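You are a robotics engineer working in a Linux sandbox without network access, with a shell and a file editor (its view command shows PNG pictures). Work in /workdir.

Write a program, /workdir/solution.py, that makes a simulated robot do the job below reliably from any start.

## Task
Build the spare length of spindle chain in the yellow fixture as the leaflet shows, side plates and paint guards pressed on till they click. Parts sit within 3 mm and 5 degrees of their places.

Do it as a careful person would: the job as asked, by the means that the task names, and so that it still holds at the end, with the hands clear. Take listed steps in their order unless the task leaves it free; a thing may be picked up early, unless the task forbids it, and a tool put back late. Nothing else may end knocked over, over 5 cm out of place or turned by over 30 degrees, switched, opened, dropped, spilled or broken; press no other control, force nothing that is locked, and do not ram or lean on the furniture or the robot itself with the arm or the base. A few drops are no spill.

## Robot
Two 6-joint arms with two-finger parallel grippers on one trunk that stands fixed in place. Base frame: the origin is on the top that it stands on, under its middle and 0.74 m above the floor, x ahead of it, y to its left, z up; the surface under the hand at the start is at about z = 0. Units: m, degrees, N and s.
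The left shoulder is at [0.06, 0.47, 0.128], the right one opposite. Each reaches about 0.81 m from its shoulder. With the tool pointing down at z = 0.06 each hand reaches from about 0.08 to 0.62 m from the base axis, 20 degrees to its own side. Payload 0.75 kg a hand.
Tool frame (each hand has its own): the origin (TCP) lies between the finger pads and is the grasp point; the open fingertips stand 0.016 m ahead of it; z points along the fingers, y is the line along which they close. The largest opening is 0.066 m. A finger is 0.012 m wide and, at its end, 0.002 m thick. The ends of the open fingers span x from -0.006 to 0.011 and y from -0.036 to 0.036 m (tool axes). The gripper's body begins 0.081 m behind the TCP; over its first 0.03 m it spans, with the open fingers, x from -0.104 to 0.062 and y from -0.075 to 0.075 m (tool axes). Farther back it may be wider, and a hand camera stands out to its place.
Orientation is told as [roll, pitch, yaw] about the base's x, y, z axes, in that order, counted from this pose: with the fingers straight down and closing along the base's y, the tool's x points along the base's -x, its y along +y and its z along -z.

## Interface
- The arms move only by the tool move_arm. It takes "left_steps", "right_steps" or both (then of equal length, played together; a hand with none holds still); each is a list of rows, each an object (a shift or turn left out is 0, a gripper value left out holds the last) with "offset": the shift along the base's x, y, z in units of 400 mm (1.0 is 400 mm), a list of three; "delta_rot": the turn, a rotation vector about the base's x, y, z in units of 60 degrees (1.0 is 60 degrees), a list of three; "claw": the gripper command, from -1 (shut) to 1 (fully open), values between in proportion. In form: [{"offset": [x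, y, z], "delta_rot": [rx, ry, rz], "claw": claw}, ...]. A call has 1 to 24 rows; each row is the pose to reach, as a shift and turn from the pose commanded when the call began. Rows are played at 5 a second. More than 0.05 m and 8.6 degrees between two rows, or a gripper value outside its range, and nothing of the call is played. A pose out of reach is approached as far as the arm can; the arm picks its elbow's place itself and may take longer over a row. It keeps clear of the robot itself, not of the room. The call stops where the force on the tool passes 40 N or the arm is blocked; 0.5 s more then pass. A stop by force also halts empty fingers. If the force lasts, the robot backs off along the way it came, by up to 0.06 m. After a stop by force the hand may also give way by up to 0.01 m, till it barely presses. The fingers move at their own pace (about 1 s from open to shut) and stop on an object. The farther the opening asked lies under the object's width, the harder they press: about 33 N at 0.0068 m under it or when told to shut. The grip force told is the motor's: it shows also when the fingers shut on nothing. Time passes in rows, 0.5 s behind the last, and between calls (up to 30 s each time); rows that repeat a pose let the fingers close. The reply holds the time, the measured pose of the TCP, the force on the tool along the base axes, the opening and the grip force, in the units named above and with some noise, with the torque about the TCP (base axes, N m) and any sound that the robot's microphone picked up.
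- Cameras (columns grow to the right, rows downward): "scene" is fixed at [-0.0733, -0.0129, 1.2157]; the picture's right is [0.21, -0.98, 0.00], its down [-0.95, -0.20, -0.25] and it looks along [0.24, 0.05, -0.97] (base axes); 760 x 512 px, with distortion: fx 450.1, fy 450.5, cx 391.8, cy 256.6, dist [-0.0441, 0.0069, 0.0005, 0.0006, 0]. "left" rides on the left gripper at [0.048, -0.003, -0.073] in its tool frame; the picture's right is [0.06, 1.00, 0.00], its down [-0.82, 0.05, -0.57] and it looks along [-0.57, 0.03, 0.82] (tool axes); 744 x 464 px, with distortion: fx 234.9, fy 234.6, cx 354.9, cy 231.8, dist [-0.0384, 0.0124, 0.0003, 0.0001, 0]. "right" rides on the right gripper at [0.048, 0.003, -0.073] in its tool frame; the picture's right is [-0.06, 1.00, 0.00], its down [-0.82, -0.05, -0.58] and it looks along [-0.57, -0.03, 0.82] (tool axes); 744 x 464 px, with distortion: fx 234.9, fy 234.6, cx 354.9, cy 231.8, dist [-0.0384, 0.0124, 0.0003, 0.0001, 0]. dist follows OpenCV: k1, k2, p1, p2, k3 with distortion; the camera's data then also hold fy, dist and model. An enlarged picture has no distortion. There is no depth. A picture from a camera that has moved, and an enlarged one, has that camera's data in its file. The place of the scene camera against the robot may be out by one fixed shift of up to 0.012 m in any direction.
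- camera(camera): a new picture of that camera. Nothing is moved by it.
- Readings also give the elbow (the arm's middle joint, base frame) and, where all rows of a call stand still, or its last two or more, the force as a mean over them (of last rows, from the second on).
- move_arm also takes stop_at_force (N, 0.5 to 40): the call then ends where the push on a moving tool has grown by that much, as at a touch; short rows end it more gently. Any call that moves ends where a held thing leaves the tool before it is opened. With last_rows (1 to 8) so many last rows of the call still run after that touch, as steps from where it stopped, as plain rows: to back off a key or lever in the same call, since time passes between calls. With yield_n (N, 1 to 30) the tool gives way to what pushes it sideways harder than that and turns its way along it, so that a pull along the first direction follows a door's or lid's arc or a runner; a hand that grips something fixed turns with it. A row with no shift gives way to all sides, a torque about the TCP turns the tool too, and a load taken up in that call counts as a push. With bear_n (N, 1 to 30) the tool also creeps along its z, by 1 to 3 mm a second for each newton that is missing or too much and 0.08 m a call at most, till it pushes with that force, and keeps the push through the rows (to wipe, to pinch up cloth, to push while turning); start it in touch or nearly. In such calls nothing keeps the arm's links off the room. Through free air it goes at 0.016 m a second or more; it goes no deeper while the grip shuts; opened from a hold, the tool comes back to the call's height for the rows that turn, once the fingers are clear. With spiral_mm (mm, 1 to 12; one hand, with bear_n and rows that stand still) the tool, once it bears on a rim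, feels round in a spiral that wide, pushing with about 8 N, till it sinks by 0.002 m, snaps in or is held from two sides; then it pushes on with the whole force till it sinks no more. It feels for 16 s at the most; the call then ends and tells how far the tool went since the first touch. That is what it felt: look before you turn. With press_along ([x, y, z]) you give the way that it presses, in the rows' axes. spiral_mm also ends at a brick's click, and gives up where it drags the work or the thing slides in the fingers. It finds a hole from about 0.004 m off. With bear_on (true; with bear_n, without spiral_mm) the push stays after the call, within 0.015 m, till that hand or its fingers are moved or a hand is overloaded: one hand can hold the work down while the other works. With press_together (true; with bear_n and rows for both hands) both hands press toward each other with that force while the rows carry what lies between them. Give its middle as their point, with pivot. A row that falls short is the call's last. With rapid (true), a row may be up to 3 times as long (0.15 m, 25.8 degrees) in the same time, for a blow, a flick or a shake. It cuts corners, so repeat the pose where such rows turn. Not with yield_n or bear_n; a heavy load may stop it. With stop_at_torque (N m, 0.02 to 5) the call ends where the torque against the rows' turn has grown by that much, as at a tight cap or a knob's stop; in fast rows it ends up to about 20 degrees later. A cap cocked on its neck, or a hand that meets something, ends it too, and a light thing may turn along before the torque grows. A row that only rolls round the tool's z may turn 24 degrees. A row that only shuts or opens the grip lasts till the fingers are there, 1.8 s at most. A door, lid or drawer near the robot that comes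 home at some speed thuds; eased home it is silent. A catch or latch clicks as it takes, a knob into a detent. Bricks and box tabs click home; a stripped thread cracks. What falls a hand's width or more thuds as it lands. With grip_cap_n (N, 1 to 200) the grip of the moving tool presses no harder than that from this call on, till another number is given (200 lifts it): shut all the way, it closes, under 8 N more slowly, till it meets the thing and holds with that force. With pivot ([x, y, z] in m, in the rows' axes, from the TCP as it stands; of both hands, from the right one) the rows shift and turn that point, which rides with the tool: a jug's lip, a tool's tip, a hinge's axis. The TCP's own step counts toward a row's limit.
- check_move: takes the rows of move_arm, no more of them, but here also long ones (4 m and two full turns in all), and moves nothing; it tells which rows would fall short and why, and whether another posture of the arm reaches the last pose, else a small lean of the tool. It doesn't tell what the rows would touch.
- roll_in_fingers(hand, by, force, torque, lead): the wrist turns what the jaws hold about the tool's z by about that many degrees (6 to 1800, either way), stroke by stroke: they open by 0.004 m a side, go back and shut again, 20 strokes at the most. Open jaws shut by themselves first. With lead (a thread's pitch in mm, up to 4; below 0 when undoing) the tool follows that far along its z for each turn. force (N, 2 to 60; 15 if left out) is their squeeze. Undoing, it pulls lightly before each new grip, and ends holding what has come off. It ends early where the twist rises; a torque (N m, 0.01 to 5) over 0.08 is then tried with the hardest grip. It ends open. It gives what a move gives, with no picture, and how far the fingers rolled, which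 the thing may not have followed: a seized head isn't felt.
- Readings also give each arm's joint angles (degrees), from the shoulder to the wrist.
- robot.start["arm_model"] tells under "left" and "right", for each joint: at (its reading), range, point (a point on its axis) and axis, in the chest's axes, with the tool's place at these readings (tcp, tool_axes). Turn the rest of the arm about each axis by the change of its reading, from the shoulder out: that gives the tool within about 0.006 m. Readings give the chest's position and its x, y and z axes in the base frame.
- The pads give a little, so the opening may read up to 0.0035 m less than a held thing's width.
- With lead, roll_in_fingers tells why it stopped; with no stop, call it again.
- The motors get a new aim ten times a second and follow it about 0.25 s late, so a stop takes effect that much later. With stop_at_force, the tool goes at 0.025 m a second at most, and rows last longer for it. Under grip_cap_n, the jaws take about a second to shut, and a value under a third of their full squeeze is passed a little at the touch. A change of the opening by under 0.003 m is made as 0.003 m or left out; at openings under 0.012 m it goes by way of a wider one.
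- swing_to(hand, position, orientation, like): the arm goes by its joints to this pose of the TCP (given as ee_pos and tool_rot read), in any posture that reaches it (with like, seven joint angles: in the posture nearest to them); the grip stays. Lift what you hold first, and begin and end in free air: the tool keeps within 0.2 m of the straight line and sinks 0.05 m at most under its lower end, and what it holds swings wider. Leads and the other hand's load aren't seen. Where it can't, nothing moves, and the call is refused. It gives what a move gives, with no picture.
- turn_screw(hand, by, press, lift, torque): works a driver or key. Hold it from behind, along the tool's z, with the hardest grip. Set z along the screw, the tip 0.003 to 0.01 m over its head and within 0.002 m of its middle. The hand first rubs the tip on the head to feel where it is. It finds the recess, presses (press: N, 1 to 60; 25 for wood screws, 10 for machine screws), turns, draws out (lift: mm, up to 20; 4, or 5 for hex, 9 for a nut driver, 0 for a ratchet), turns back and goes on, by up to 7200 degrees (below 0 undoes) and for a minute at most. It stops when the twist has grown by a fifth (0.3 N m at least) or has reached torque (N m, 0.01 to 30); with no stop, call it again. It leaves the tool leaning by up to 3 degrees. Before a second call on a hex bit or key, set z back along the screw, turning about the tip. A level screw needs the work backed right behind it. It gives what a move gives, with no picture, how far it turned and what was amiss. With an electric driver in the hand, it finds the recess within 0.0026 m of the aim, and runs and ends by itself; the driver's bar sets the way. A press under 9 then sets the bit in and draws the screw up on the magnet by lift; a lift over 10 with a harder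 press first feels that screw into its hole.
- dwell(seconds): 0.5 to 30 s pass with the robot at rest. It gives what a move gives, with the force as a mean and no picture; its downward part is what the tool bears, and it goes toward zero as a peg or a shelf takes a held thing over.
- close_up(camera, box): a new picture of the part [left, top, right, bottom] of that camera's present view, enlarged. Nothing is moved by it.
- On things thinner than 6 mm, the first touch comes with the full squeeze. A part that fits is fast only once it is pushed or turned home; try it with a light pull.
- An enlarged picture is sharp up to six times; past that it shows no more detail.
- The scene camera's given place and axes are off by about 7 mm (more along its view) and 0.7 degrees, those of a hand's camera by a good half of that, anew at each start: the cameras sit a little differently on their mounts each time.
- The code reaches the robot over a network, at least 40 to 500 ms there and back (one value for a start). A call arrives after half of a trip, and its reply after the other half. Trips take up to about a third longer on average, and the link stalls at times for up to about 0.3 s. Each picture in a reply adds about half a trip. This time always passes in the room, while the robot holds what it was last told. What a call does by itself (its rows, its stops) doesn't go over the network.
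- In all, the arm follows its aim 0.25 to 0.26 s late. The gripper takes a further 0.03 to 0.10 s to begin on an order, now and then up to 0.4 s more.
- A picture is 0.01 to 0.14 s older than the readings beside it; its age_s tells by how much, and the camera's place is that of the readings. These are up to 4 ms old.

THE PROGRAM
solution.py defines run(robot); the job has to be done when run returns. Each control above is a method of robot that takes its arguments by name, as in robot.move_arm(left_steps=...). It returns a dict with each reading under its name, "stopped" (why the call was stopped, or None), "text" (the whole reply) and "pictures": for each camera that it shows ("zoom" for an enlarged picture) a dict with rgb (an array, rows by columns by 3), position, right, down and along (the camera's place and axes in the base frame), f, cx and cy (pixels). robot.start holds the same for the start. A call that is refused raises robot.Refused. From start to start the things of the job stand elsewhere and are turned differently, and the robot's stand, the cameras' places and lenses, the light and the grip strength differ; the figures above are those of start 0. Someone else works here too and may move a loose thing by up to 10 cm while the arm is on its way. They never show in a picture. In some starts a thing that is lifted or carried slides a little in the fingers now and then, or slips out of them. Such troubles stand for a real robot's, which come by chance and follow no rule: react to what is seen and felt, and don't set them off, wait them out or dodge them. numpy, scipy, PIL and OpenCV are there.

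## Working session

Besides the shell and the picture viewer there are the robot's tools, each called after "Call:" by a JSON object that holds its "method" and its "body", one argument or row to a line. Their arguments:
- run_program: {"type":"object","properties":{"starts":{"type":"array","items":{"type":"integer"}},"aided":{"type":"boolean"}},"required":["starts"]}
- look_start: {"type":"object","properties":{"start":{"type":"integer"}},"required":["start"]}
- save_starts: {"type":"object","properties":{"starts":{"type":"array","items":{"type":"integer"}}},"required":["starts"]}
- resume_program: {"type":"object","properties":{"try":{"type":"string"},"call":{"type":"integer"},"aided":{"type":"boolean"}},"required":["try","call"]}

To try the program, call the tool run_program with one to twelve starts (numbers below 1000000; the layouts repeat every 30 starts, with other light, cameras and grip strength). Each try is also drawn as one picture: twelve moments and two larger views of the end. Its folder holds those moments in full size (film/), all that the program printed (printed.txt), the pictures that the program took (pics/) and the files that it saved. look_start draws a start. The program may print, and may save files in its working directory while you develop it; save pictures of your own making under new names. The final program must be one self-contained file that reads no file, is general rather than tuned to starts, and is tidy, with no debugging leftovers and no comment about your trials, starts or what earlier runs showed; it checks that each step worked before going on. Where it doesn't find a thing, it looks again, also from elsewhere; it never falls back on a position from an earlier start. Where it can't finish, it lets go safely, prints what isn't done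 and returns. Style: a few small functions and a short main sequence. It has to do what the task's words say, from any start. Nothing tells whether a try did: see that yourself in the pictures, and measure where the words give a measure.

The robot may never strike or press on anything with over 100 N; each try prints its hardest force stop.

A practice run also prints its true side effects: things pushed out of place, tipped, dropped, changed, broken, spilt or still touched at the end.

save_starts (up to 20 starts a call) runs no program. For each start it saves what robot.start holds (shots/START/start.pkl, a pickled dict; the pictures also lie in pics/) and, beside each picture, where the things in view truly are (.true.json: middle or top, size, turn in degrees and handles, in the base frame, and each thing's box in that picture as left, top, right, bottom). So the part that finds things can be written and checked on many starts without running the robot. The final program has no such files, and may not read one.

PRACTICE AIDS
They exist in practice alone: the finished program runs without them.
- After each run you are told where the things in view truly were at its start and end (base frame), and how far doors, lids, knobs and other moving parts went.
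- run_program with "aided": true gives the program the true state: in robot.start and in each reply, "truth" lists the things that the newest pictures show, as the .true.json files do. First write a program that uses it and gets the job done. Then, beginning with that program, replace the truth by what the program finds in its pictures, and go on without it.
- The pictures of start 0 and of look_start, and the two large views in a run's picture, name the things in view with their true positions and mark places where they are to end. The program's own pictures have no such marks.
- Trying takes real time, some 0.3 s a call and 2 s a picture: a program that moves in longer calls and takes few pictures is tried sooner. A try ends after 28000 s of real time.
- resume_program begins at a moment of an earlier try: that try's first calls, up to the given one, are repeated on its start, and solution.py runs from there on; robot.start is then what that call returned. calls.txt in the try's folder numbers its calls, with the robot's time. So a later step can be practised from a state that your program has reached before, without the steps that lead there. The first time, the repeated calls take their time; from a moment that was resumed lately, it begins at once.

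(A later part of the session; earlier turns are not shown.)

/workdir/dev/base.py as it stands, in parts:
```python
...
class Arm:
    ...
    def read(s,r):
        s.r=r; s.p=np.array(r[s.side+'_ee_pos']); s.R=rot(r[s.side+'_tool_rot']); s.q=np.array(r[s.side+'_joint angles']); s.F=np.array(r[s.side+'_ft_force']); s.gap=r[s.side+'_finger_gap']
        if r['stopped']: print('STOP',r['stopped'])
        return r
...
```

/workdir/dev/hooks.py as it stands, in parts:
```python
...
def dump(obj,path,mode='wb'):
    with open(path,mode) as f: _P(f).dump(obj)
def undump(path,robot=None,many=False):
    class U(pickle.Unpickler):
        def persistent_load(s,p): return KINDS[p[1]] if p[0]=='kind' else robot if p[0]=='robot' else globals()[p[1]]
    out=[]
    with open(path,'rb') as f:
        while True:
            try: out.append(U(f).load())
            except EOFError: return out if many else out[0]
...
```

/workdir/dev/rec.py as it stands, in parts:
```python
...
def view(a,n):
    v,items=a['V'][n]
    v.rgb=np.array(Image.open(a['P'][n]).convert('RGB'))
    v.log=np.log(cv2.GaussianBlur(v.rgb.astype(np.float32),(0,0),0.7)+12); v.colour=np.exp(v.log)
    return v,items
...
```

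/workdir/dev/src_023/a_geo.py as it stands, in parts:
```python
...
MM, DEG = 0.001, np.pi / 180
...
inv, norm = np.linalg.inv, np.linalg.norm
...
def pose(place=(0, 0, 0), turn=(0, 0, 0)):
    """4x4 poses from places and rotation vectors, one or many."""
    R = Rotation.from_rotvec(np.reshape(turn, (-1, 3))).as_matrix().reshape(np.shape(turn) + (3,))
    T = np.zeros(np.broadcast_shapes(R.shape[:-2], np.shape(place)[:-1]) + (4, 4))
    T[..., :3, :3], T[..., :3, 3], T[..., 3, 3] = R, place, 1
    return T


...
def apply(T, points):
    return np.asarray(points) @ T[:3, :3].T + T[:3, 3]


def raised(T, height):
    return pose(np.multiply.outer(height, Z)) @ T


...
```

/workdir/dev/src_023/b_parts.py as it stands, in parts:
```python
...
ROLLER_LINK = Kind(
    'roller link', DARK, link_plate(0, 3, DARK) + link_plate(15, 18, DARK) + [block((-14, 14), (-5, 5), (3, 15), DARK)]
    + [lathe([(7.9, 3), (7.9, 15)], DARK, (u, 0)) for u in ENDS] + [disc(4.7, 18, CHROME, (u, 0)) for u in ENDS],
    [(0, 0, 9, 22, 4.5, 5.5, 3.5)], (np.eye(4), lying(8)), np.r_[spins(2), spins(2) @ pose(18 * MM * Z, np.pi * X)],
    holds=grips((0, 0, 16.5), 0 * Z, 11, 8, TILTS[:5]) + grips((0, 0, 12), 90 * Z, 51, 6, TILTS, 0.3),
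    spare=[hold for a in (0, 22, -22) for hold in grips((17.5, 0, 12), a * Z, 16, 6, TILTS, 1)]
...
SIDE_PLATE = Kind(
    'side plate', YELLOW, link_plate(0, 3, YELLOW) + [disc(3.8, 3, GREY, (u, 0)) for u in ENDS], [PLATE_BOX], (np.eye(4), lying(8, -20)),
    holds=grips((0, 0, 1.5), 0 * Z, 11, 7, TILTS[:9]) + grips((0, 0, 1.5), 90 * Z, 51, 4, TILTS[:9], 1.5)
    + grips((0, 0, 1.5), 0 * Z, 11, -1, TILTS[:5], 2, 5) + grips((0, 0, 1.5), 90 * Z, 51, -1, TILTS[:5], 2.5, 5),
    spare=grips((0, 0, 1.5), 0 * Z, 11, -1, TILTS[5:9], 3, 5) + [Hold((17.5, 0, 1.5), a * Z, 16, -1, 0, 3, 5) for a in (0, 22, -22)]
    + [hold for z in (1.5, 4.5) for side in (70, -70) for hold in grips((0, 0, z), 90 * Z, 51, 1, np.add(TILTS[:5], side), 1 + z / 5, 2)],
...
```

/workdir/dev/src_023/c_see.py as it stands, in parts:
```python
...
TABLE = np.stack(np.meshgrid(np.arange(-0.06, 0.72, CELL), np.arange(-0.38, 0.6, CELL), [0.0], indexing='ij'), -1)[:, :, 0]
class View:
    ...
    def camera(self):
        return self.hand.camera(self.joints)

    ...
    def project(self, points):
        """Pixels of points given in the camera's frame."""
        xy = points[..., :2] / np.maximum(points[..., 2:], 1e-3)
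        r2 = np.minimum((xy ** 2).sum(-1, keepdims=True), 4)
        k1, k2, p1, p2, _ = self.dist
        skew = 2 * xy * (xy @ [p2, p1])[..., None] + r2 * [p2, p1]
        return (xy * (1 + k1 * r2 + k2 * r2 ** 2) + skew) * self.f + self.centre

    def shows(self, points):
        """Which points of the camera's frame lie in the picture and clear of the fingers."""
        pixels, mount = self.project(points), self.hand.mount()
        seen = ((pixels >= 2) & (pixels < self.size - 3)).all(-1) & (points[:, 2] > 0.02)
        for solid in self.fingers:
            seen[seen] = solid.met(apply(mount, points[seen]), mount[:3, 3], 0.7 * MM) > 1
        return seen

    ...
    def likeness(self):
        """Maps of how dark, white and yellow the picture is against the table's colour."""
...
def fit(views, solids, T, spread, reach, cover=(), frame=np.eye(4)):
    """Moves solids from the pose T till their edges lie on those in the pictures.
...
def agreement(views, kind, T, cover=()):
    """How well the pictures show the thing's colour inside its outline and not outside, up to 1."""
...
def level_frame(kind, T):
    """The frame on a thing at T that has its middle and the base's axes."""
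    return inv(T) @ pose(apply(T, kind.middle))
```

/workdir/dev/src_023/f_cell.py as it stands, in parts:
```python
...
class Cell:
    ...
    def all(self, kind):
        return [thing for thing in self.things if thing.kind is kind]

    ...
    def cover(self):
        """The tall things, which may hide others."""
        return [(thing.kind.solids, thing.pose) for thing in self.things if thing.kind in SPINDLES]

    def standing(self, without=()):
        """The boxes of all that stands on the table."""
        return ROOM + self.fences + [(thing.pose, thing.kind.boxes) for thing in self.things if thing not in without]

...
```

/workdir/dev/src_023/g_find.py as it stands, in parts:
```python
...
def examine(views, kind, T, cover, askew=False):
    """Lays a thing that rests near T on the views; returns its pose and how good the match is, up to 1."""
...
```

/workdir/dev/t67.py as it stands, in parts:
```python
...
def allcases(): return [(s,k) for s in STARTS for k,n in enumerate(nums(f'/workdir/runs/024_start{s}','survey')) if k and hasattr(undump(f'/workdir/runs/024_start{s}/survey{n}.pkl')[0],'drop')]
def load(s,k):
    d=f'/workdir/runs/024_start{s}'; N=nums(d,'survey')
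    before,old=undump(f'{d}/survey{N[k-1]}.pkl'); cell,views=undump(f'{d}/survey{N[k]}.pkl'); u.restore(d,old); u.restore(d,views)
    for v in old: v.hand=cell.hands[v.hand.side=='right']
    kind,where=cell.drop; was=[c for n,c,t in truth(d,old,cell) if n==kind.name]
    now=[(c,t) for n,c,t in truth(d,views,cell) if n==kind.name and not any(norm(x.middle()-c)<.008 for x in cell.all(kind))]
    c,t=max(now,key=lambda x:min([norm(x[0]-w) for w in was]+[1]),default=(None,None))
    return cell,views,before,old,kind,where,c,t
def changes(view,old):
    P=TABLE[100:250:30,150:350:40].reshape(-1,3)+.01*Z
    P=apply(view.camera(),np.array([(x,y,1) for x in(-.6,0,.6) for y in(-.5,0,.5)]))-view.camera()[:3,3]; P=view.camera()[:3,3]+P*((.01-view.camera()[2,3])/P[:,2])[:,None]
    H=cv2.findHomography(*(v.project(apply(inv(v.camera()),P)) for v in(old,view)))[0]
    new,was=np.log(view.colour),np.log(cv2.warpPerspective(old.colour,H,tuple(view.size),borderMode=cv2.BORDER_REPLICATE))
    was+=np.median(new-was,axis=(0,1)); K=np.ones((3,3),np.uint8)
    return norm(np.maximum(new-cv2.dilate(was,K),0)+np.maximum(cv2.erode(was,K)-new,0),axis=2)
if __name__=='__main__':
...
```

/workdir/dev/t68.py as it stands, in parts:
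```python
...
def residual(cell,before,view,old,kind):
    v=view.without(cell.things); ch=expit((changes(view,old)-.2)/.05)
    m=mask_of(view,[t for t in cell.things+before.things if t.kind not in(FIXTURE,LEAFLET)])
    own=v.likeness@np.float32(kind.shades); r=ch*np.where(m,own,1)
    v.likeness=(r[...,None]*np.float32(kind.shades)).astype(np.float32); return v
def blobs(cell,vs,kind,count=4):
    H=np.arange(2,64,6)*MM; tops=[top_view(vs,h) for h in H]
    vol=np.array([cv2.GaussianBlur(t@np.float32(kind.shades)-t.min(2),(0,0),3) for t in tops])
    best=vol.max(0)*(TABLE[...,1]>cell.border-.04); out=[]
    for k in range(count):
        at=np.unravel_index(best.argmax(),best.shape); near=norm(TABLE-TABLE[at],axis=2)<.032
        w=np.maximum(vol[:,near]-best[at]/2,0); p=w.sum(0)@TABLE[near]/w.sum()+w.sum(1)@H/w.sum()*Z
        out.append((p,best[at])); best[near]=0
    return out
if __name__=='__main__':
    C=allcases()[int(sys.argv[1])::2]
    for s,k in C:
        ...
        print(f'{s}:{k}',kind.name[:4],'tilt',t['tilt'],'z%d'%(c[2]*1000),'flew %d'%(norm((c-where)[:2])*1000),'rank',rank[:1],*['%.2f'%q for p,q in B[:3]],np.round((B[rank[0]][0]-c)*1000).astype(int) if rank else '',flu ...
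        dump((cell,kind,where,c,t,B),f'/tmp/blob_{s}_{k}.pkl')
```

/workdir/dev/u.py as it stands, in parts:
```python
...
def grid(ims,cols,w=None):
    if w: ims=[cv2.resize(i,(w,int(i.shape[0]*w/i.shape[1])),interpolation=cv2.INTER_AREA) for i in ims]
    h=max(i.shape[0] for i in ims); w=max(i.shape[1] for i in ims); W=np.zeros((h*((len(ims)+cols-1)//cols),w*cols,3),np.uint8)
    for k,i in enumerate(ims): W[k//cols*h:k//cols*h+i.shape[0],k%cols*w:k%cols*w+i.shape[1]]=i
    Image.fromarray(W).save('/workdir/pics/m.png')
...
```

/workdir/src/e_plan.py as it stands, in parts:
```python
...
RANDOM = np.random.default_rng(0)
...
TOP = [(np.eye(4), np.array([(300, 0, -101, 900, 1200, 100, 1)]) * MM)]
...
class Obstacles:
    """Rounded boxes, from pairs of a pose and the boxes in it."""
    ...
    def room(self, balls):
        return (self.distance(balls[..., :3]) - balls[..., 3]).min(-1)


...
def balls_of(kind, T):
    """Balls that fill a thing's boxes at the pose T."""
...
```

```bash
cd /workdir; cat > /tmp/t.py <<'E'
import sys; sys.path.insert(0,'/workdir/dev')
from t67 import *
def diff(view,old):
    P=apply(view.camera(),np.array([(x,y,1) for x in(-.6,0,.6) for y in(-.5,0,.5)]))-view.camera()[:3,3]; P=view.camera()[:3,3]+P*((.01-view.camera()[2,3])/P[:,2])[:,None]
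    H=cv2.findHomography(*(v.project(apply(inv(v.camera()),P)) for v in(old,view)))[0]
    d=np.log(view.colour)-np.log(cv2.warpPerspective(old.colour,H,tuple(view.size),borderMode=cv2.BORDER_REPLICATE)); return d-np.median(d,axis=(0,1))
cols=[]
for a in sys.argv[1:]:
    cell,views,before,old,kind,where,c,t=load(*map(int,a.split(':')))
    i=min([i for i,v in enumerate(views) if v.shows(apply(inv(v.camera()),c+.025*np.array([X,-X,Y,-Y]))).all()],key=lambda i:norm(views[i].camera()[:3,3]-c)); v=views[i]
    p=tuple(float(x) for x in v.project(apply(inv(v.camera()),c[None]))[0]); d=diff(v,old[i]); L=d.mean(2); C=norm(d-L[...,None],axis=2)
    g=lambda im:cv2.resize(cv2.getRectSubPix(np.ascontiguousarray(im.clip(0,255).astype(np.uint8)),(84,84),p),None,fx=2,fy=2,interpolation=0)
    lum=np.dstack([(L>.15)*255,(L<-.3)*120+(L<-.55)*135,(L<-.15)*120+(L<-.8)*135])
    cols.append([g(u.rgb(v)*1.2),g(lum),g(np.dstack([C*1500]*3))])
u.grid([c[r] for r in range(3) for c in cols],len(cols))
E
rm -f pics/m.png; timeout 500 python3 /tmp/t.py 90:4 92:4 96:3 96:4 96:5 99:4 92:3 105:3 96:6
```

```text
Traceback (most recent call last):
  File "/tmp/t.py", line 10, in <module>
    i=min([i for i,v in enumerate(views) if v.shows(apply(inv(v.camera()),c+.025*np.array([X,-X,Y,-Y]))).all()],key=lambda i:norm(views[i].camera()[:3,3]-c)); v=views[i]
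                                                                          ~^~~~~~~~~~~~~~~~~~~~~~~~~~~
TypeError: unsupported operand type(s) for +: 'NoneType' and 'float'
```

View /workdir/pics/m.png

```text
The path /workdir/pics/m.png does not exist. Please provide a valid path.
```

```bash
cd /workdir && rm -f pics/m.png; timeout 500 python3 /tmp/t.py 90:4 92:4 96:3 96:4 96:5 99:4 92:3 105:3 97:3
```

```text
(no output)
```

View /workdir/pics/m.png

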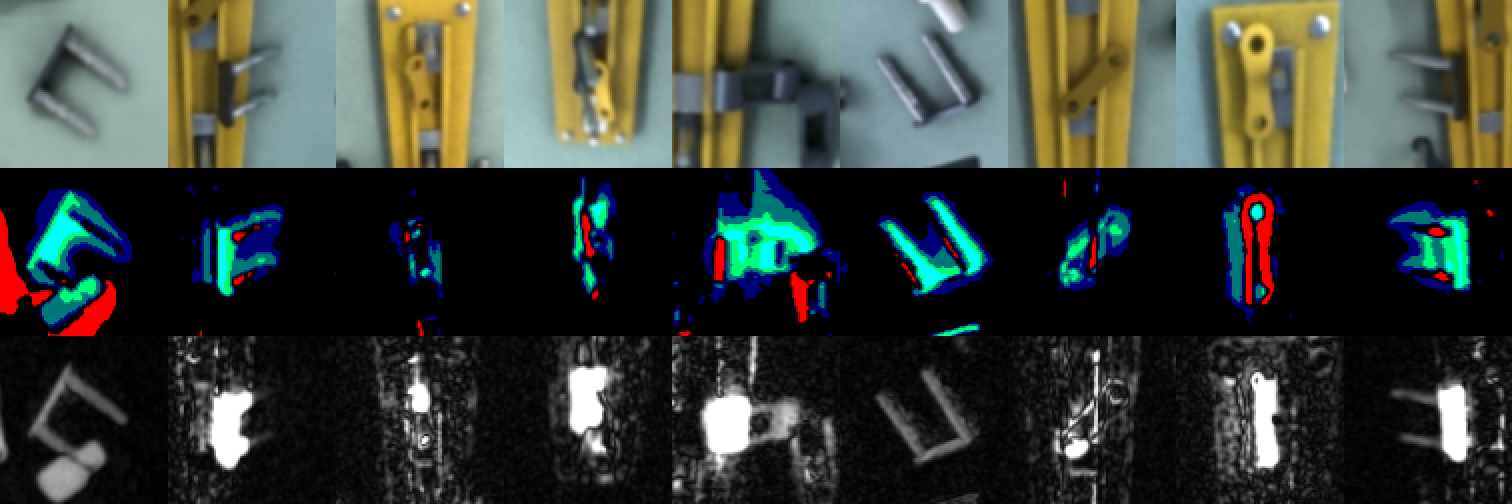

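```bash
cd /workdir && python3 - <<'E'
s=open('dev/t67.py').read()
s=s.replace("    return norm(np.maximum(new-cv2.dilate(was,K),0)+np.maximum(cv2.erode(was,K)-new,0),axis=2)",
"    d=new-new.clip(cv2.erode(was,K),cv2.dilate(was,K)); L=d.mean(2)\n    return np.max([norm(d-L[...,None],axis=2)/.055,L/.18,-L/.6],0).clip(0,1)**2")
open('dev/t67.py','w').write(s)
s=open('dev/t68.py').read()
s=s.replace("ch=expit((changes(view,old)-.2)/.05)","ch=changes(view,old)").replace("near=norm(TABLE-TABLE[at],axis=2)<.032","near=norm(TABLE-TABLE[at],axis=2)<.04").replace("H=np.arange(2,64,6)*MM","H=np.arange(0,64,7)*MM")
s=s.replace("dump((cell,kind,where,c,t,B),f'/tmp/blob_{s}_{k}.pkl')","dump((cell,kind,where,c,t,B,vs,[v.likeness.astype(np.float16) for v in vs],[v.colour.astype(np.float16) for v in vs]),f'/tmp/blob_{s}_{k}.pkl')")
s=s.replace("C=allcases()[int(sys.argv[1])::2]","C=[c for c in allcases() if c not in [(90,6),(92,6),(96,6)] and not(c[0] in(100,102) and c[1]>2)][int(sys.argv[1])::2]")
open('dev/t68.py','w').write(s)
E
cat > /tmp/go.sh <<'E'
cd /workdir; python3 dev/t68.py 1 > /tmp/a.txt 2>&1 & python3 dev/t68.py 0 > /tmp/b.txt 2>&1; wait; sort -n /tmp/a.txt /tmp/b.txt | awk '{printf "%s %s %s %s %s %s %s %s%s%s%s | ", $1,$2,$9,$10,$11,$12,$13,$14,$15,$16,$17; if (NR%3==0) print ""}'
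E
bash /tmp/go.sh
```

```text
Still running in the background as job /tmp/bash_jobs.1000/3544eb0daab0 (pid 4009).
```

```bash
cd /workdir && cat > dev/t69.py <<'E'
"""pose search on cached blobs"""
import sys; sys.path.insert(0,'/workdir/dev')
from t67 import *
def cached(s,k):
    cell,kind,where,c,t,B,vs,L,C=undump(f'/tmp/blob_{s}_{k}.pkl')
    for v,l,col in zip(vs,L,C): v.likeness=l.astype(np.float32); v.colour=col.astype(np.float32)
    return cell,kind,where,c,t,B,vs
def search(cell,vs,kind,p,N=120):
    near=sorted([v for v in vs if v.shows(apply(inv(v.camera()),p+.02*np.array([X,-X,Y,-Y]))).all()],key=lambda v:norm(v.camera()[:3,3]-p))[:4]
    F=[]
    for T in pose(p,Rotation.random(N,rng=RANDOM).as_rotvec())@pose(-kind.middle):
        T=raised(T,max(0,-apply(T,kind.points)[:,2].min()))
        T,score,_=fit(near,kind.solids,T,[8*MM]*3+[.25]*3,np.array([12,7,3])*MM,(),pose(kind.middle)); F.append((score+agreement(near,kind,T),T))
    out=[]
    for _,T in sorted(F,key=lambda f:-f[0])[:8]:
        T=fit(near,kind.solids,T,[5*MM]*3+[.2]*3,np.array([7,4,2])*MM,(),pose(kind.middle))[0]
        T,q=examine(vs,kind,T,cell.cover()); out.append((q,T))
    return sorted(out,key=lambda f:-f[0])
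def verdict(kind,T,c,t):
    e=(apply(T,kind.middle)-c)*1000; tilt=np.degrees(np.arccos(T[2,2])); dt=min(abs(tilt-t['tilt']),abs(180-tilt-t['tilt']) if kind in(ROLLER_LINK,SIDE_PLATE) else 999)
    return norm(e[:2])<8 and abs(e[2])<4 and dt<12,e,dt
if __name__=='__main__':
    C=[tuple(map(int,a.split(':'))) for a in sys.argv[1:]] if ':' in sys.argv[1] else sorted(tuple(map(int,f[10:-4].split('_'))) for f in glob.glob('/tmp/blob_*.pkl'))[int(sys.argv[1])::2]
    for s,k in C:
        cell,kind,where,c,t,B,vs=cached(s,k); t0=time.time()
        P=[p for p,q in B if norm((p-c)[:2])<.03]
        if not P: continue
        R=search(cell,vs,kind,P[0]); V=[verdict(kind,T,c,t) for q,T in R]
        print(f'{s}:{k}',kind.name[:3],'t%d z%d'%(t['tilt'],c[2]*1000),'OK' if V[0][0] else 'BAD e%s dt%d'%(np.round(V[0][1]).astype(int),V[0][2]),'q%.2f'%R[0][0],''.join('+' if v[0] else '-' for v in V),'%.0fs'%(time.time()-t0),flush=True)
E
sleep 100; cat /tmp/bash_jobs.1000/3544eb0daab0/stdout
```

```text
90:1 pin [1] 0.96 0.93 0.89 [24 -113] | 90:2 roll [0] 0.99 0.44 0.36 [ 0211] | 90:3 side [0] 0.90 0.20 0.17 [-1 12-3] | 
90:4 pin [1] 0.88 0.87 0.43 [-11 -126] | 90:5 roll [0] 0.98 0.39 0.30 [ 1-411] | 91:1 roll [1] 1.00 1.00 0.98 [4 02] | 
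91:2 side [0] 0.60 0.44 0.22 [-1 31] | 91:3 pin [0] 0.89 0.60 0.29 [ 1-145] | 91:4 side [1] 0.92 0.92 0.75 [-2 38] | 
92:1 pin [] 1.00 1.00 1.00   | 92:2 roll [0] 0.99 0.77 0.37 [ -3-108] | 92:3 side [0] 0.80 0.55 0.32 [ 22-4] | 
92:4 pin [0] 1.00 0.51 0.40 [15 27] | 92:5 roll [0] 0.96 0.40 0.37 [ 1511] | 93:1 pin [1] 0.88 0.87 0.76 [15 710] | 
93:2 roll [0] 0.81 0.74 0.50 [3 02] | 93:3 side [0] 0.81 0.37 0.21 [ 59-1] | 93:4 pin [0] 0.69 0.53 0.36 [ -23-18] | 
93:5 roll [0] 0.91 0.29 0.17 [ 6117] | 93:6 side [0] 0.91 0.26 0.24 [-1 57] | 96:1 pin [0] 0.83 0.81 0.81 [1 87] | 
96:2 roll [0] 0.99 0.33 0.29 [ 2512] | 96:3 side [0] 0.84 0.46 0.35 [ 0-2-1] | 96:4 pin [0] 0.96 0.52 0.27 [ -31-16] | 
96:5 roll [0] 1.00 0.46 0.34 [-5 35] | 97:1 pin [3] 0.96 0.94 0.91 [ -610-10] | 97:2 side [] 0.96 0.28 0.24   | 
97:3 pin [0] 0.95 0.55 0.49 [-13 48] | 97:4 roll [0] 0.98 0.57 0.38 [-8 32] | 97:5 side [0] 0.87 0.36 0.19 [3 45] | 
99:1 pin [1] 0.91 0.88 0.85 [21 -99] | 99:2 roll [0] 1.00 0.48 0.47 [-2 48] | 99:3 side [0] 0.64 0.21 0.12 [0 40] | 
99:4 pin [0] 0.91 0.77 0.34 [ 6-66] | 99:5 roll [0] 0.97 0.82 0.38 [-1 35] | 99:6 side [0] 0.88 0.31 0.17 [ 47-1] | 
100:1 pin [] 0.98 0.96 0.90   | 100:2 roll [0] 0.99 0.66 0.31 [ 6411] | 102:1 pin [0] 0.90 0.87 0.52 [ 12-10] | 
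102:2 roll [0] 0.98 0.54 0.36 [5 17] | 103:1 pin [] 0.99 0.96 0.95   | 103:2 roll [0] 0.99 0.47 0.32 [-3 25] | 
103:3 side [0] 0.92 0.79 0.31 [-3 711] | 103:4 pin [0] 0.82 0.29 0.18 [ 00-16] | 103:5 roll [0] 0.40 0.16 0.12 [-10 -142] | 
103:6 side [0] 0.94 0.57 0.17 [0 93] | 105:1 pin [] 0.98 0.97 0.96   | 105:2 roll [0] 0.98 0.56 0.55 [ 5511] | 
105:3 side [0] 0.93 0.52 0.19 [ 43-1] | 105:4 pin [0] 0.70 0.24 0.20 [ -23-12] | 105:5 roll [0] 0.99 0.40 0.36 [-3 49] | 
105:6 side [0] 0.94 0.56 0.29 [2 44] | 108:1 pin [] 0.99 0.99 0.99   | 108:2 roll [0] 0.90 0.34 0.23 [ 2-63] | 
108:3 side [0] 0.63 0.36 0.35 [2 85] | 108:4 pin [0] 0.94 0.31 0.31 [15 -9-1] | 
```

```bash
cd /workdir && cat > /tmp/go.sh <<'E'
cd /workdir; export OMP_NUM_THREADS=1 OPENBLAS_NUM_THREADS=1; python3 dev/t69.py 1 > /tmp/a.txt 2>&1 & python3 dev/t69.py 0 > /tmp/b.txt 2>&1; wait; sort -n /tmp/a.txt /tmp/b.txt | awk '{printf "%s | ", $0; if (NR%2==0) print ""}'
E
bash /tmp/go.sh
```

```text
90:1 pin t96 z6 BAD e[30 -8  4] dt43 q0.42 -------- 5s | 90:2 rol t0 z9 BAD e[-1  1  7] dt11 q0.44 -------- 7s | 
90:3 sid t35 z12 OK q0.40 ++++-+-- 5s | 90:4 pin t96 z6 BAD e[-13 -12  20] dt74 q0.45 ---+---- 5s | 
90:5 rol t90 z8 OK q0.65 +++-+--+ 7s | 91:1 rol t119 z23 OK q0.56 ++++-++- 7s | 
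91:2 sid t50 z17 OK q0.83 ++++++++ 5s | 91:3 pin t96 z6 OK q0.54 ++------ 5s | 
91:4 sid t0 z2 OK q0.65 +-+++--- 5s | 92:2 rol t0 z9 BAD e[1 1 1] dt76 q0.44 -------- 7s | 
92:3 sid t0 z21 OK q0.26 ++------ 5s | 92:4 pin t123 z15 BAD e[18 -3  6] dt3 q0.30 -------- 5s | 
92:5 rol t0 z9 OK q0.61 ++++---- 8s | 93:1 pin t96 z6 BAD e[12 13 17] dt60 q0.42 -------- 5s | 
93:2 rol t0 z9 OK q0.82 ++++++++ 7s | 93:3 sid t0 z12 OK q0.73 +------- 6s | 
93:4 pin t0 z23 OK q0.69 +++++--- 6s | 93:5 rol t0 z9 OK q0.67 +++----- 8s | 
93:6 sid t0 z2 BAD e[-1  1  0] dt21 q0.62 -++-+--- 6s | 96:1 pin t96 z6 OK q0.50 +++++--- 6s | 
96:2 rol t90 z8 OK q0.62 ++++---- 8s | 96:3 sid t29 z19 BAD e[-2 -1 -3] dt25 q0.34 -+----+- 6s | 
96:4 pin t11 z41 BAD e[  2   9 -22] dt42 q0.33 -------- 6s | 96:5 rol t90 z16 OK q0.45 +++--+-- 9s | 
97:1 pin t0 z23 OK q0.45 +-+--+-+ 6s | 97:3 pin t113 z12 OK q0.42 +------- 6s | 
97:4 rol t90 z17 BAD e[-15   7  18] dt0 q0.40 -++-+--- 8s | 97:5 sid t0 z2 OK q0.51 +++-+--- 4s | 
99:1 pin t96 z6 BAD e[18 -4 15] dt80 q0.39 -------- 6s | 99:2 rol t111 z16 OK q0.41 ++------ 8s | 
99:3 sid t180 z12 BAD e[-2  1  0] dt17 q0.76 ---+---- 5s | 99:4 pin t96 z6 OK q0.46 +++----+ 5s | 
99:5 rol t106 z17 OK q0.40 ++------ 8s | 99:6 sid t21 z10 OK q0.70 ++++++++ 5s | 
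100:2 rol t90 z8 OK q0.56 ++------ 8s | 102:1 pin t0 z35 BAD e[ 3  1 -1] dt13 q0.46 -+------ 6s | 
102:2 rol t180 z9 OK q0.61 +++----- 8s | 103:2 rol t93 z14 OK q0.52 +++++++- 8s | 
103:3 sid t0 z2 OK q0.53 ++++---- 5s | 103:4 pin t0 z23 OK q0.65 ++++++-- 5s | 
103:5 rol t0 z9 OK q0.50 +------- 7s | 103:6 sid t160 z8 OK q0.40 +--++-++ 4s | 
105:2 rol t90 z8 OK q0.68 ++++++-+ 7s | 105:3 sid t15 z20 BAD e[ 1 -5 -5] dt9 q0.37 --+----- 5s | 
105:4 pin t0 z23 OK q0.67 ++------ 5s | 105:5 rol t90 z8 OK q0.67 ++-+---- 7s | 
105:6 sid t153 z9 OK q0.48 ++++++++ 5s | 108:2 rol t90 z8 OK q0.55 ++++++++ 8s | 
108:3 sid t90 z8 BAD e[0 8 3] dt20 q0.67 -------- 2s | 108:4 pin t96 z12 OK q0.45 +------- 5s | 
```

```bash
cd /workdir && python3 - <<'E'
s=open('dev/t69.py').read()
a=s.index('def search'); b=s.index('def verdict')
s=s[:a]+'''def overlap(views,kind,T,p):
    out=[]
    for v in views:
        eye=inv(v.camera()); m=np.zeros(v.size[::-1],np.uint8)
        for so in kind.solids: cv2.fillConvexPoly(m,cv2.convexHull((v.project(apply(eye@T,so.points))*8).astype(np.int32)),1,shift=3)
        q=apply(eye,p[None]); x,y=v.project(q)[0].astype(int); r=int(.04*v.f[0]/q[0,2]); w=np.s_[max(0,y-r):y+r,max(0,x-r):x+r]
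        L=v.likeness[w].max(2); out.append((L*m[w]).sum()/np.maximum(L,m[w]).sum())
    return np.mean(out)
def search(cell,vs,kind,p,N=300):
    near=sorted([v for v in vs if v.shows(apply(inv(v.camera()),p+.02*np.array([X,-X,Y,-Y]))).all()],key=lambda v:norm(v.camera()[:3,3]-p))[:4]
    ground=Obstacles(TOP+cell.standing()); balls=balls_of(kind,np.eye(4)); H=np.arange(-20,60,2)*MM
    def rooms(T,H): return ground.room(np.c_[apply(T,balls[:,:3]),balls[:,3]]+H[:,None,None]*(0,0,1,0))
    rests=np.array(kind.rests)[RANDOM.integers(len(kind.rests),size=N)]; rests[:,:3,3]=0
    S=pose(p+RANDOM.normal(0,.008,(N,3))*(1,1,0),np.outer(RANDOM.uniform(-np.pi,np.pi,N),Z))@pose(turn=RANDOM.normal(size=(N,3))*RANDOM.choice([0,.3,2],(N,1)))@rests@pose(-kind.middle)
    F=[]
    for T in S:
        T=raised(T,H[(rooms(T,H)>-2*MM).argmax()])
        T,score,_=fit(near,kind.solids,T,[8*MM,8*MM,4*MM,.2,.2,.3],np.array([12,7,3])*MM,(),level_frame(kind,T)); F.append((score,overlap(near,kind,T,p),agreement(near,kind,T),rooms(T,np.zeros(1))[0],T))
    out=[]
    for f in sorted(F,key=lambda f:-(f[0]+f[1]))[:25]:
        T=fit(near,kind.solids,f[-1],[5*MM]*3+[.2]*3,np.array([7,4,2])*MM,(),pose(kind.middle))[0]
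        good=[v for v in vs if v.shows(apply(inv(v.camera())@T,kind.points)).mean()>.3 and norm(v.camera()[:3,3]-T[:3,3])<2.2*v.camera()[2,3]]
        T,score,_=fit(good,kind.solids,T,[3*MM]*3+[.1]*3,np.array([5,3,2])*MM,cell.cover(),pose(kind.middle))
        if good: out.append((score,overlap(near,kind,T,p),agreement(good,kind,T,cell.cover()),rooms(T,np.zeros(1))[0],rooms(T,np.array([3*MM]))[0],T))
    return F,out
'''+s[b:]
a=s.index("        R=search(")
s=s[:a]+'''        F,R=search(cell,vs,kind,P[0])
        pickle.dump((kind.name,t,[(*f[:-1],*verdict(kind,f[-1],c,t)) for f in F],[(*f[:-1],*verdict(kind,f[-1],c,t)) for f in R],time.time()-t0),open(f'/tmp/res_{s}_{k}.pkl','wb'))
'''
open('dev/t69.py','w').write(s)
E
cat > dev/t70.py <<'E'
import pickle,glob,numpy as np
D={f[9:-4]:pickle.load(open(f,'rb')) for f in sorted(glob.glob('/tmp/res_*.pkl'))}
print(len(D),'cases; time',np.mean([d[4] for d in D.values()]).round(),'none in stage 1:',[k for k,d in D.items() if not any(f[4] for f in d[2])],'none in stage 2:',[k for k,d in D.items() if not any(f[5] for f in d[3])])
for name,key in dict(edge=lambda f:f[0],iou=lambda f:f[1],ea=lambda f:f[0]+f[2],ei=lambda f:f[0]+f[1],eia=lambda f:f[0]+f[1]+f[2],e2i=lambda f:2*f[0]+f[1],
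     eir=lambda f:f[0]+f[1]-30*max(0,f[3]-.001)-100*max(0,-f[4]-.001),e2ir=lambda f:2*f[0]+f[1]-40*max(0,f[3]-.001)-150*max(0,-f[4]-.001),eiar=lambda f:f[0]+f[1]+f[2]-40*max(0,f[3]-.001)-150*max(0,-f[4]-.001)).items():
    bad=[k for k,d in D.items() if not max(d[3],key=key)[5]]; print(name,len(bad),*bad)
E
cat > /tmp/go.sh <<'E'
cd /workdir; export OMP_NUM_THREADS=1 OPENBLAS_NUM_THREADS=1; rm -f /tmp/res_*; python3 dev/t69.py 1 > /tmp/a.txt 2>&1 & python3 dev/t69.py 0 > /tmp/b.txt 2>&1; wait; tail -n 3 /tmp/a.txt /tmp/b.txt; python3 dev/t70.py
E
bash /tmp/go.sh
```

```text
==> /tmp/a.txt <==

==> /tmp/b.txt <==
50 cases; time 21.0 none in stage 1: ['102_1', '108_3', '90_1'] none in stage 2: ['90_1', '90_2']
edge 6 108_3 90_1 90_2 92_3 93_3 99_5
iou 25 100_2 102_1 102_2 103_5 105_4 105_5 105_6 108_3 108_4 90_1 90_2 90_3 90_4 90_5 92_2 92_4 92_5 93_1 93_5 96_2 96_3 97_3 99_1 99_2 99_3
ea 8 108_3 90_1 90_2 92_3 93_1 97_3 97_4 99_5
ei 9 108_3 90_1 90_2 90_4 92_3 93_1 93_3 96_3 99_5
eia 8 108_3 90_1 90_2 92_3 93_1 97_3 97_4 99_5
e2i 7 108_3 90_1 90_2 92_3 93_1 93_3 99_5
eir 14 102_1 103_6 105_3 105_6 108_3 90_1 90_2 90_4 92_3 93_1 93_2 93_3 96_3 99_5
e2ir 14 102_1 103_6 105_3 105_6 108_3 90_1 90_2 90_4 92_3 93_1 93_2 93_3 96_3 99_5
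eiar 14 102_1 105_3 105_6 108_3 90_1 90_2 90_4 92_3 93_1 93_2 96_3 97_3 97_4 99_5
```

```bash
cd /workdir && ls src dev && wc -l src/*.py && cat src/g_find.py
```

```text
dev:
__pycache__
ba.py
ba2.py
base.py
cal.pkl
e1.py
ed.py
hooks.py
jarm.py
kin.py
mock.py
mont.py
rec.py
src_017
src_018
src_020
src_021
src_022
src_022b
src_023
src_before_rewrite
sv0.pkl
sv1.pkl
sv10.pkl
sv12.pkl
sv13.pkl
sv15.pkl
sv16.pkl
sv18.pkl
sv2.pkl
sv6.pkl
sv7.pkl
sv9.pkl
t1.py
t10.py
t11.py
t12.py
t13.py
t14.py
t15.py
t16.py
t17.py
t18.py
t19.py
t2.py
t20.py
t21.py
t22.py
t23.py
t24.py
t25.py
t26.py
t27.py
t28.py
t29.py
t3.py
t30.py
t31.py
t32.py
t33.py
t34.py
t35.py
t36.py
t37.py
t38.py
t39.py
t4.py
t40.py
t41.py
t42.py
t43.py
t44.py
t45.py
t46.py
t47.py
t48.py
t49.py
t5.py
t50.py
t51.py
t52.py
t53.py
t54.py
t55.py
t56.py
t57.py
t58.py
t59.py
t6.py
t60.py
t61.py
t62.py
t63.py
t64.py
t65.py
t66.py
t67.py
t68.py
t69.py
t7.py
t70.py
t8.py
t9.py
tools.py
u.py
vis.py
x1.py
x10.py
x11.py
x12.py
x2.py
x3.py
x4.py
x5.py
x6.py
x9.py

src:
a_geo.py
b_kin.py
b_parts.py
build.py
c_see.py
d_hand.py
e_plan.py
f_cell.py
g_find.py
h_take.py
i_set.py
j_main.py
  124 src/a_geo.py
   51 src/b_kin.py
  138 src/b_parts.py
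   10 src/build.py
  240 src/c_see.py
  157 src/d_hand.py
  116 src/e_plan.py
  127 src/f_cell.py
  178 src/g_find.py
  178 src/h_take.py
  191 src/i_set.py
  111 src/j_main.py
 1621 total
from f_cell import *
# ---------------------------------------------------------------- finding things

LEVEL = np.array([10 * MM, 10 * MM, 1 * MM, 0.01, 0.01, 0.3])


def nearest_turn(kind, T, like):
    """Of the poses that look the same as T, the one nearest to like."""
    options = T @ kind.turns
    return options[norm(twist(inv(like) @ options)[:, 3:], axis=1).argmin()]


def area(x_low, x_high, y_low, y_high):
    return (TABLE[..., 0] > x_low) & (TABLE[..., 0] < x_high) & (TABLE[..., 1] > y_low) & (TABLE[..., 1] < y_high)


def register(cell, views):
    """Finds the fixture in the views, and by it the errors of the arms."""
    known = len(cell.sightings)
    for view in views:
        guesses = [cell.fixture.pose] if cell.fixture else []
        if not any(sighting[0] is view.hand for sighting in cell.sightings):
            guesses += matches(top_view([view], 12 * MM), FIXTURE, np.eye(4), area(0.1, 0.42, -0.2, 0.3), 2)
        fits = [fit([view], FIXTURE.solids, T, [0.02] * 3 + [0.06] * 3, np.array([20, 12, 6, 3]) * MM) for T in guesses]
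        T, score, weight = max(fits, key=lambda found: found[1], default=(None, 0, None))
        if score > 0.55:
            cell.fixture = cell.fixture or Thing(FIXTURE, T)
            cell.sight(view, nearest_turn(FIXTURE, T, cell.fixture.pose), weight)
            cell.calibrate()
    if cell.fixture:
        del cell.sightings[known:]
        for view in views:
            T, score, weight = fit([view], FIXTURE.solids, cell.fixture.pose, [0.005] * 3 + [0.02] * 3, np.array([8, 4, 2]) * MM)
            if score > 0.55:
                cell.sight(view, T, weight)
        cell.calibrate()


def examine(views, kind, T, cover, askew=False):
    """Lays a thing that rests near T on the views; returns its pose and how good the match is, up to 1."""
    good = [view for view in views if view.shows(apply(inv(view.camera()) @ T, kind.points)).mean() > 0.3
            and norm(view.camera()[:3, 3] - T[:3, 3]) < 2.2 * view.camera()[2, 3]]
    T = fit_askew(good, kind, T, cover)[0] if askew else T
    T, score, _ = fit(good, kind.solids, T, LEVEL, np.array([9, 5, 2]) * MM, cover, level_frame(kind, T))
    colour = score - agreement(good, BLACK_SPINDLE, T, cover) if kind is SILVER_SPINDLE else agreement(good, kind, T, cover)
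    return T, (score + colour) / 2 * (1 if len(good) > 1 else 0.85)


def cells_near(boxes, margin=4 * MM):
    """The cells of the table on which these boxes stand."""
    near = Obstacles(boxes).distance(TABLE[::2, ::2] + 10 * MM * Z) < margin
    return near.repeat(2, 0).repeat(2, 1)[:len(TABLE), :TABLE.shape[1]]


def free_cells(cell):
    """The cells of the table that are ours and on which nothing known stands."""
    return ~cells_near(cell.standing()) & (TABLE[..., 1] > cell.border - 0.02)


def find_border(cell, top):
    """Fences off what lies beyond the yellow line to the right."""
    yellow = top[..., 2].mean(0) * (TABLE[0, :, 1] < -0.15)
    cell.border = TABLE[0, yellow.argmax(), 1] if yellow.max() > 0.25 else TABLE[0, 0, 1]
    boxes = np.array([(450, -125, 0, 270, 100, 25, 1), (450, -150, 0, 270, 100, 95, 1), (620, -150, 0, 120, 100, 260, 1)])
    cell.fences = [(pose(cell.border * Y), boxes * MM)]


def find_stand(cell, views, top, kind, allowed, before):
    """Adds the rack, the tray or the leaflet; if the views do not show it, it stays where it was known before."""
    found = [examine(views, kind, T, cell.cover()) for T in before + matches(top, kind, np.eye(4), allowed & free_cells(cell), 3)]
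    for T, _ in sorted(found, key=lambda match: -match[1])[:1]:
        found += [examine(views, kind, levelled(T) @ pose(way * np.ptp(kind.points, axis=0) / 15), cell.cover()) for way in (X, -X, Y, -Y)]
    T, quality = max(found + [(T, 0.36) for T in before], key=lambda match: match[1], default=(None, 0))
    if quality > 0.35:
        cell.things.append(Thing(kind, T))
        cell.things[-1].quality = quality  #DEV


def slots(cell):
    """The kinds and poses of the parts that the tray and the rack may hold."""
    return ([(SIDE_PLATE, tray.pose @ pose((0, v * MM, 20 * MM))) for tray in cell.all(TRAY) for v in TRAY_ROWS]
            + [(kind, rack.pose @ pose((u * MM, 0, 10 * MM))) for rack in cell.all(RACK) for u in RACK_PEGS for kind in SPINDLES])


def claimed(cell, thing, slack=3 * MM):
    """Whether something known is already where the thing would be, even if that were higher by the slack."""
    loose = [other for kind in NEEDED for other in cell.free(kind)]
    bodies = [(other.pose, other.kind.boxes if other in loose else other.kind.boxes[:1]) for other in cell.things if other.kind is not LEAFLET]
    room = Obstacles(TOP + ROOM + bodies).distance(balls_of(thing.kind, raised(thing.pose, slack))[:, :3]).min()
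    return room < -0.5 * MM or any(norm(other.middle() - thing.middle()) < 0.012 for other in loose + cell.all(thing.kind))


def add_parts(cell, found, least):
    """Adds the best of the parts that were found, down to the least quality for their kind, till their numbers are full."""
    for kind, T, quality in sorted(found, key=lambda match: -match[2]):
        if quality > least(kind) and kind in cell.missing() and not claimed(cell, Thing(kind, T)):
            cell.things.append(Thing(kind, T))
            cell.things[-1].quality = quality  #DEV


def match_part(cell, views, kind, guess, bonus=0.0, props=()):
    """The kind, pose and quality of a part near the guess, which may lean on the props. A pose that one was seen to have left counts less."""
    T, quality = examine(views, kind, guess, cell.cover() + [(prop.kind.solids, prop.pose) for prop in props], bool(props))
    left = sum(other is kind and norm(apply(T, kind.middle) - apply(was, kind.middle)) < 8 * MM and abs(T[:3, 2] @ was[:3, 2]) > 0.8
               for other, was in cell.vacated)
    return kind, T, quality + bonus - 0.12 * left


def like_the_line(cell, kind, T):
    """Whether a match may be no more than a stretch of the yellow line."""
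    return kind is SIDE_PLATE and T[1, 3] < cell.border + 0.025 and abs(T[0, 0]) > 0.95


def match_strays(cell, views, kind):
    """Matches for a lost part, which may lie any way up, on other things or leaning on them."""
    views, found = [view.without(cell.things) for view in views], []
    ours = ~cells_near(ROOM + [(leaflet.pose, LEAFLET.boxes) for leaflet in cell.all(LEAFLET)], 0) & (TABLE[..., 1] > cell.border + (0.012 if kind is SIDE_PLATE else -0.02))
    stands = cells_near([(thing.pose, thing.kind.boxes) for thing in cell.things if thing.kind in (FIXTURE, RACK, TRAY)], 0.025)
    for height, allowed, count in ((0, ours, 8), (11 * MM, ours & stands, 4), (22 * MM, ours & stands, 4)):
        top = top_view(views, height + 5 * MM)
        found += [match_part(cell, views, kind, raised(T, height)) for rest in kind.rests for T in matches(top, kind, rest, allowed, count)]
    for _, T, _ in sorted((match for match in found if not claimed(cell, Thing(*match[:2]), 8 * MM)), key=lambda match: -match[2])[:5]:
        props = [thing for thing in cell.things if Obstacles([(thing.pose, thing.kind.boxes)]).room(balls_of(kind, T)) < 0.012]
        found += [match_part(cell, views, kind, T, -0.05, props)] if props else []
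    return [match for match in found if not like_the_line(cell, *match[:2])]


def take_stock(cell, views):
    """Finds all anew that is not yet on the fixture: first where it is likely to be, then anywhere."""
    top, known = top_view(views, 5 * MM), [(thing.kind, thing.pose) for thing in cell.things if thing.seat is None]
    if cell.border is None:
        find_border(cell, top)
    cell.things = [cell.fixture] + cell.seated()
    for kind, allowed in zip(STANDS, (area(0.2, 0.7, -1, 1), area(0, 0.5, -1, 1), area(0.4, 0.7, -0.2, 0.55))):
        find_stand(cell, views, top, kind, allowed, [levelled(T) for other, T in known if other is kind])
    found = [match_part(cell, views, kind, T, 0.12) for kind, T in slots(cell) + known if kind in cell.missing()]
    add_parts(cell, found, lambda kind: 0.42 if kind in (SIDE_PLATE, *SPINDLES) and kind not in cell.upset else 0.75)
    free = free_cells(cell)
    found += [match_part(cell, views, kind, T) for kind in (PIN_LINK, ROLLER_LINK, GUARD) if kind in cell.missing() and kind not in cell.upset
              for T in matches(top, kind, kind.rests[0], free, 10)]
    add_parts(cell, found, lambda kind: 0.65 if kind in cell.upset else 0.42)
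    for step in LEAFLET_STEPS:
        if step.kind in cell.missing() and step.kind in cell.upset:
            found += match_strays(cell, views, step.kind) + [match_part(cell, views, step.kind, T) for T in cell.seats(step)]
    add_parts(cell, found, lambda kind: 0.42 - 0.04 * cell.doubt)
    cell.found = found  #DEV
    return top  #DEV


def look_over(cell, hand, scatter):
    """Pictures from the hand's viewpoints, shifted by up to scatter and raised where something stands in the way."""
    views = []
    for place, yaw, tilt in VIEWPOINTS[hand.side][1:] + VIEWPOINTS[hand.side][:hand.side == 'left']:
        shifts = scatter * RANDOM.uniform(-1, 1, (20, 3))
        goals = np.array([tool_pose(np.add(place, (dx, dy, 0.004 * k)), yaw + 500 * turn, tilt) for k, (dx, dy, turn) in enumerate(shifts)])
        q = joints_for(hand.shoulder, goals)
        good = np.isfinite(strain(q)) & (clearance(hand, cell.obstacles(hand, arms=False), q, OPEN) > 0.015)
        if good.any():
            cell.move(hand, goals[good][0], OPEN)
            if not hand.shift.any():
                find_fingertips(hand)
            views.append(hand.look())
    return views


def survey(cell):
    """Looks the table over, and again from elsewhere if something is not found."""
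    views = []
    for again in (bool(cell.fixture), True):
        views += [view for hand in cell.hands for view in look_over(cell, hand, 0.06 * again)]
        if not all(any(sighting[0] is hand for sighting in cell.sightings) for hand in cell.hands):
            register(cell, views)
        if cell.fixture:
            take_stock(cell, views)
            note('stock', [(thing.kind.name[:3], *np.round(thing.middle() * 1000).astype(int).tolist(), round(float(getattr(thing, 'quality', 0)), 2)) for thing in cell.things if thing.seat is None])  #DEV
            dump((cell, views), 'survey%d.pkl' % cell.hands[0].robot.n)  #DEV
            if not cell.missing() and all(cell.all(kind) for kind in STANDS):
                return
```

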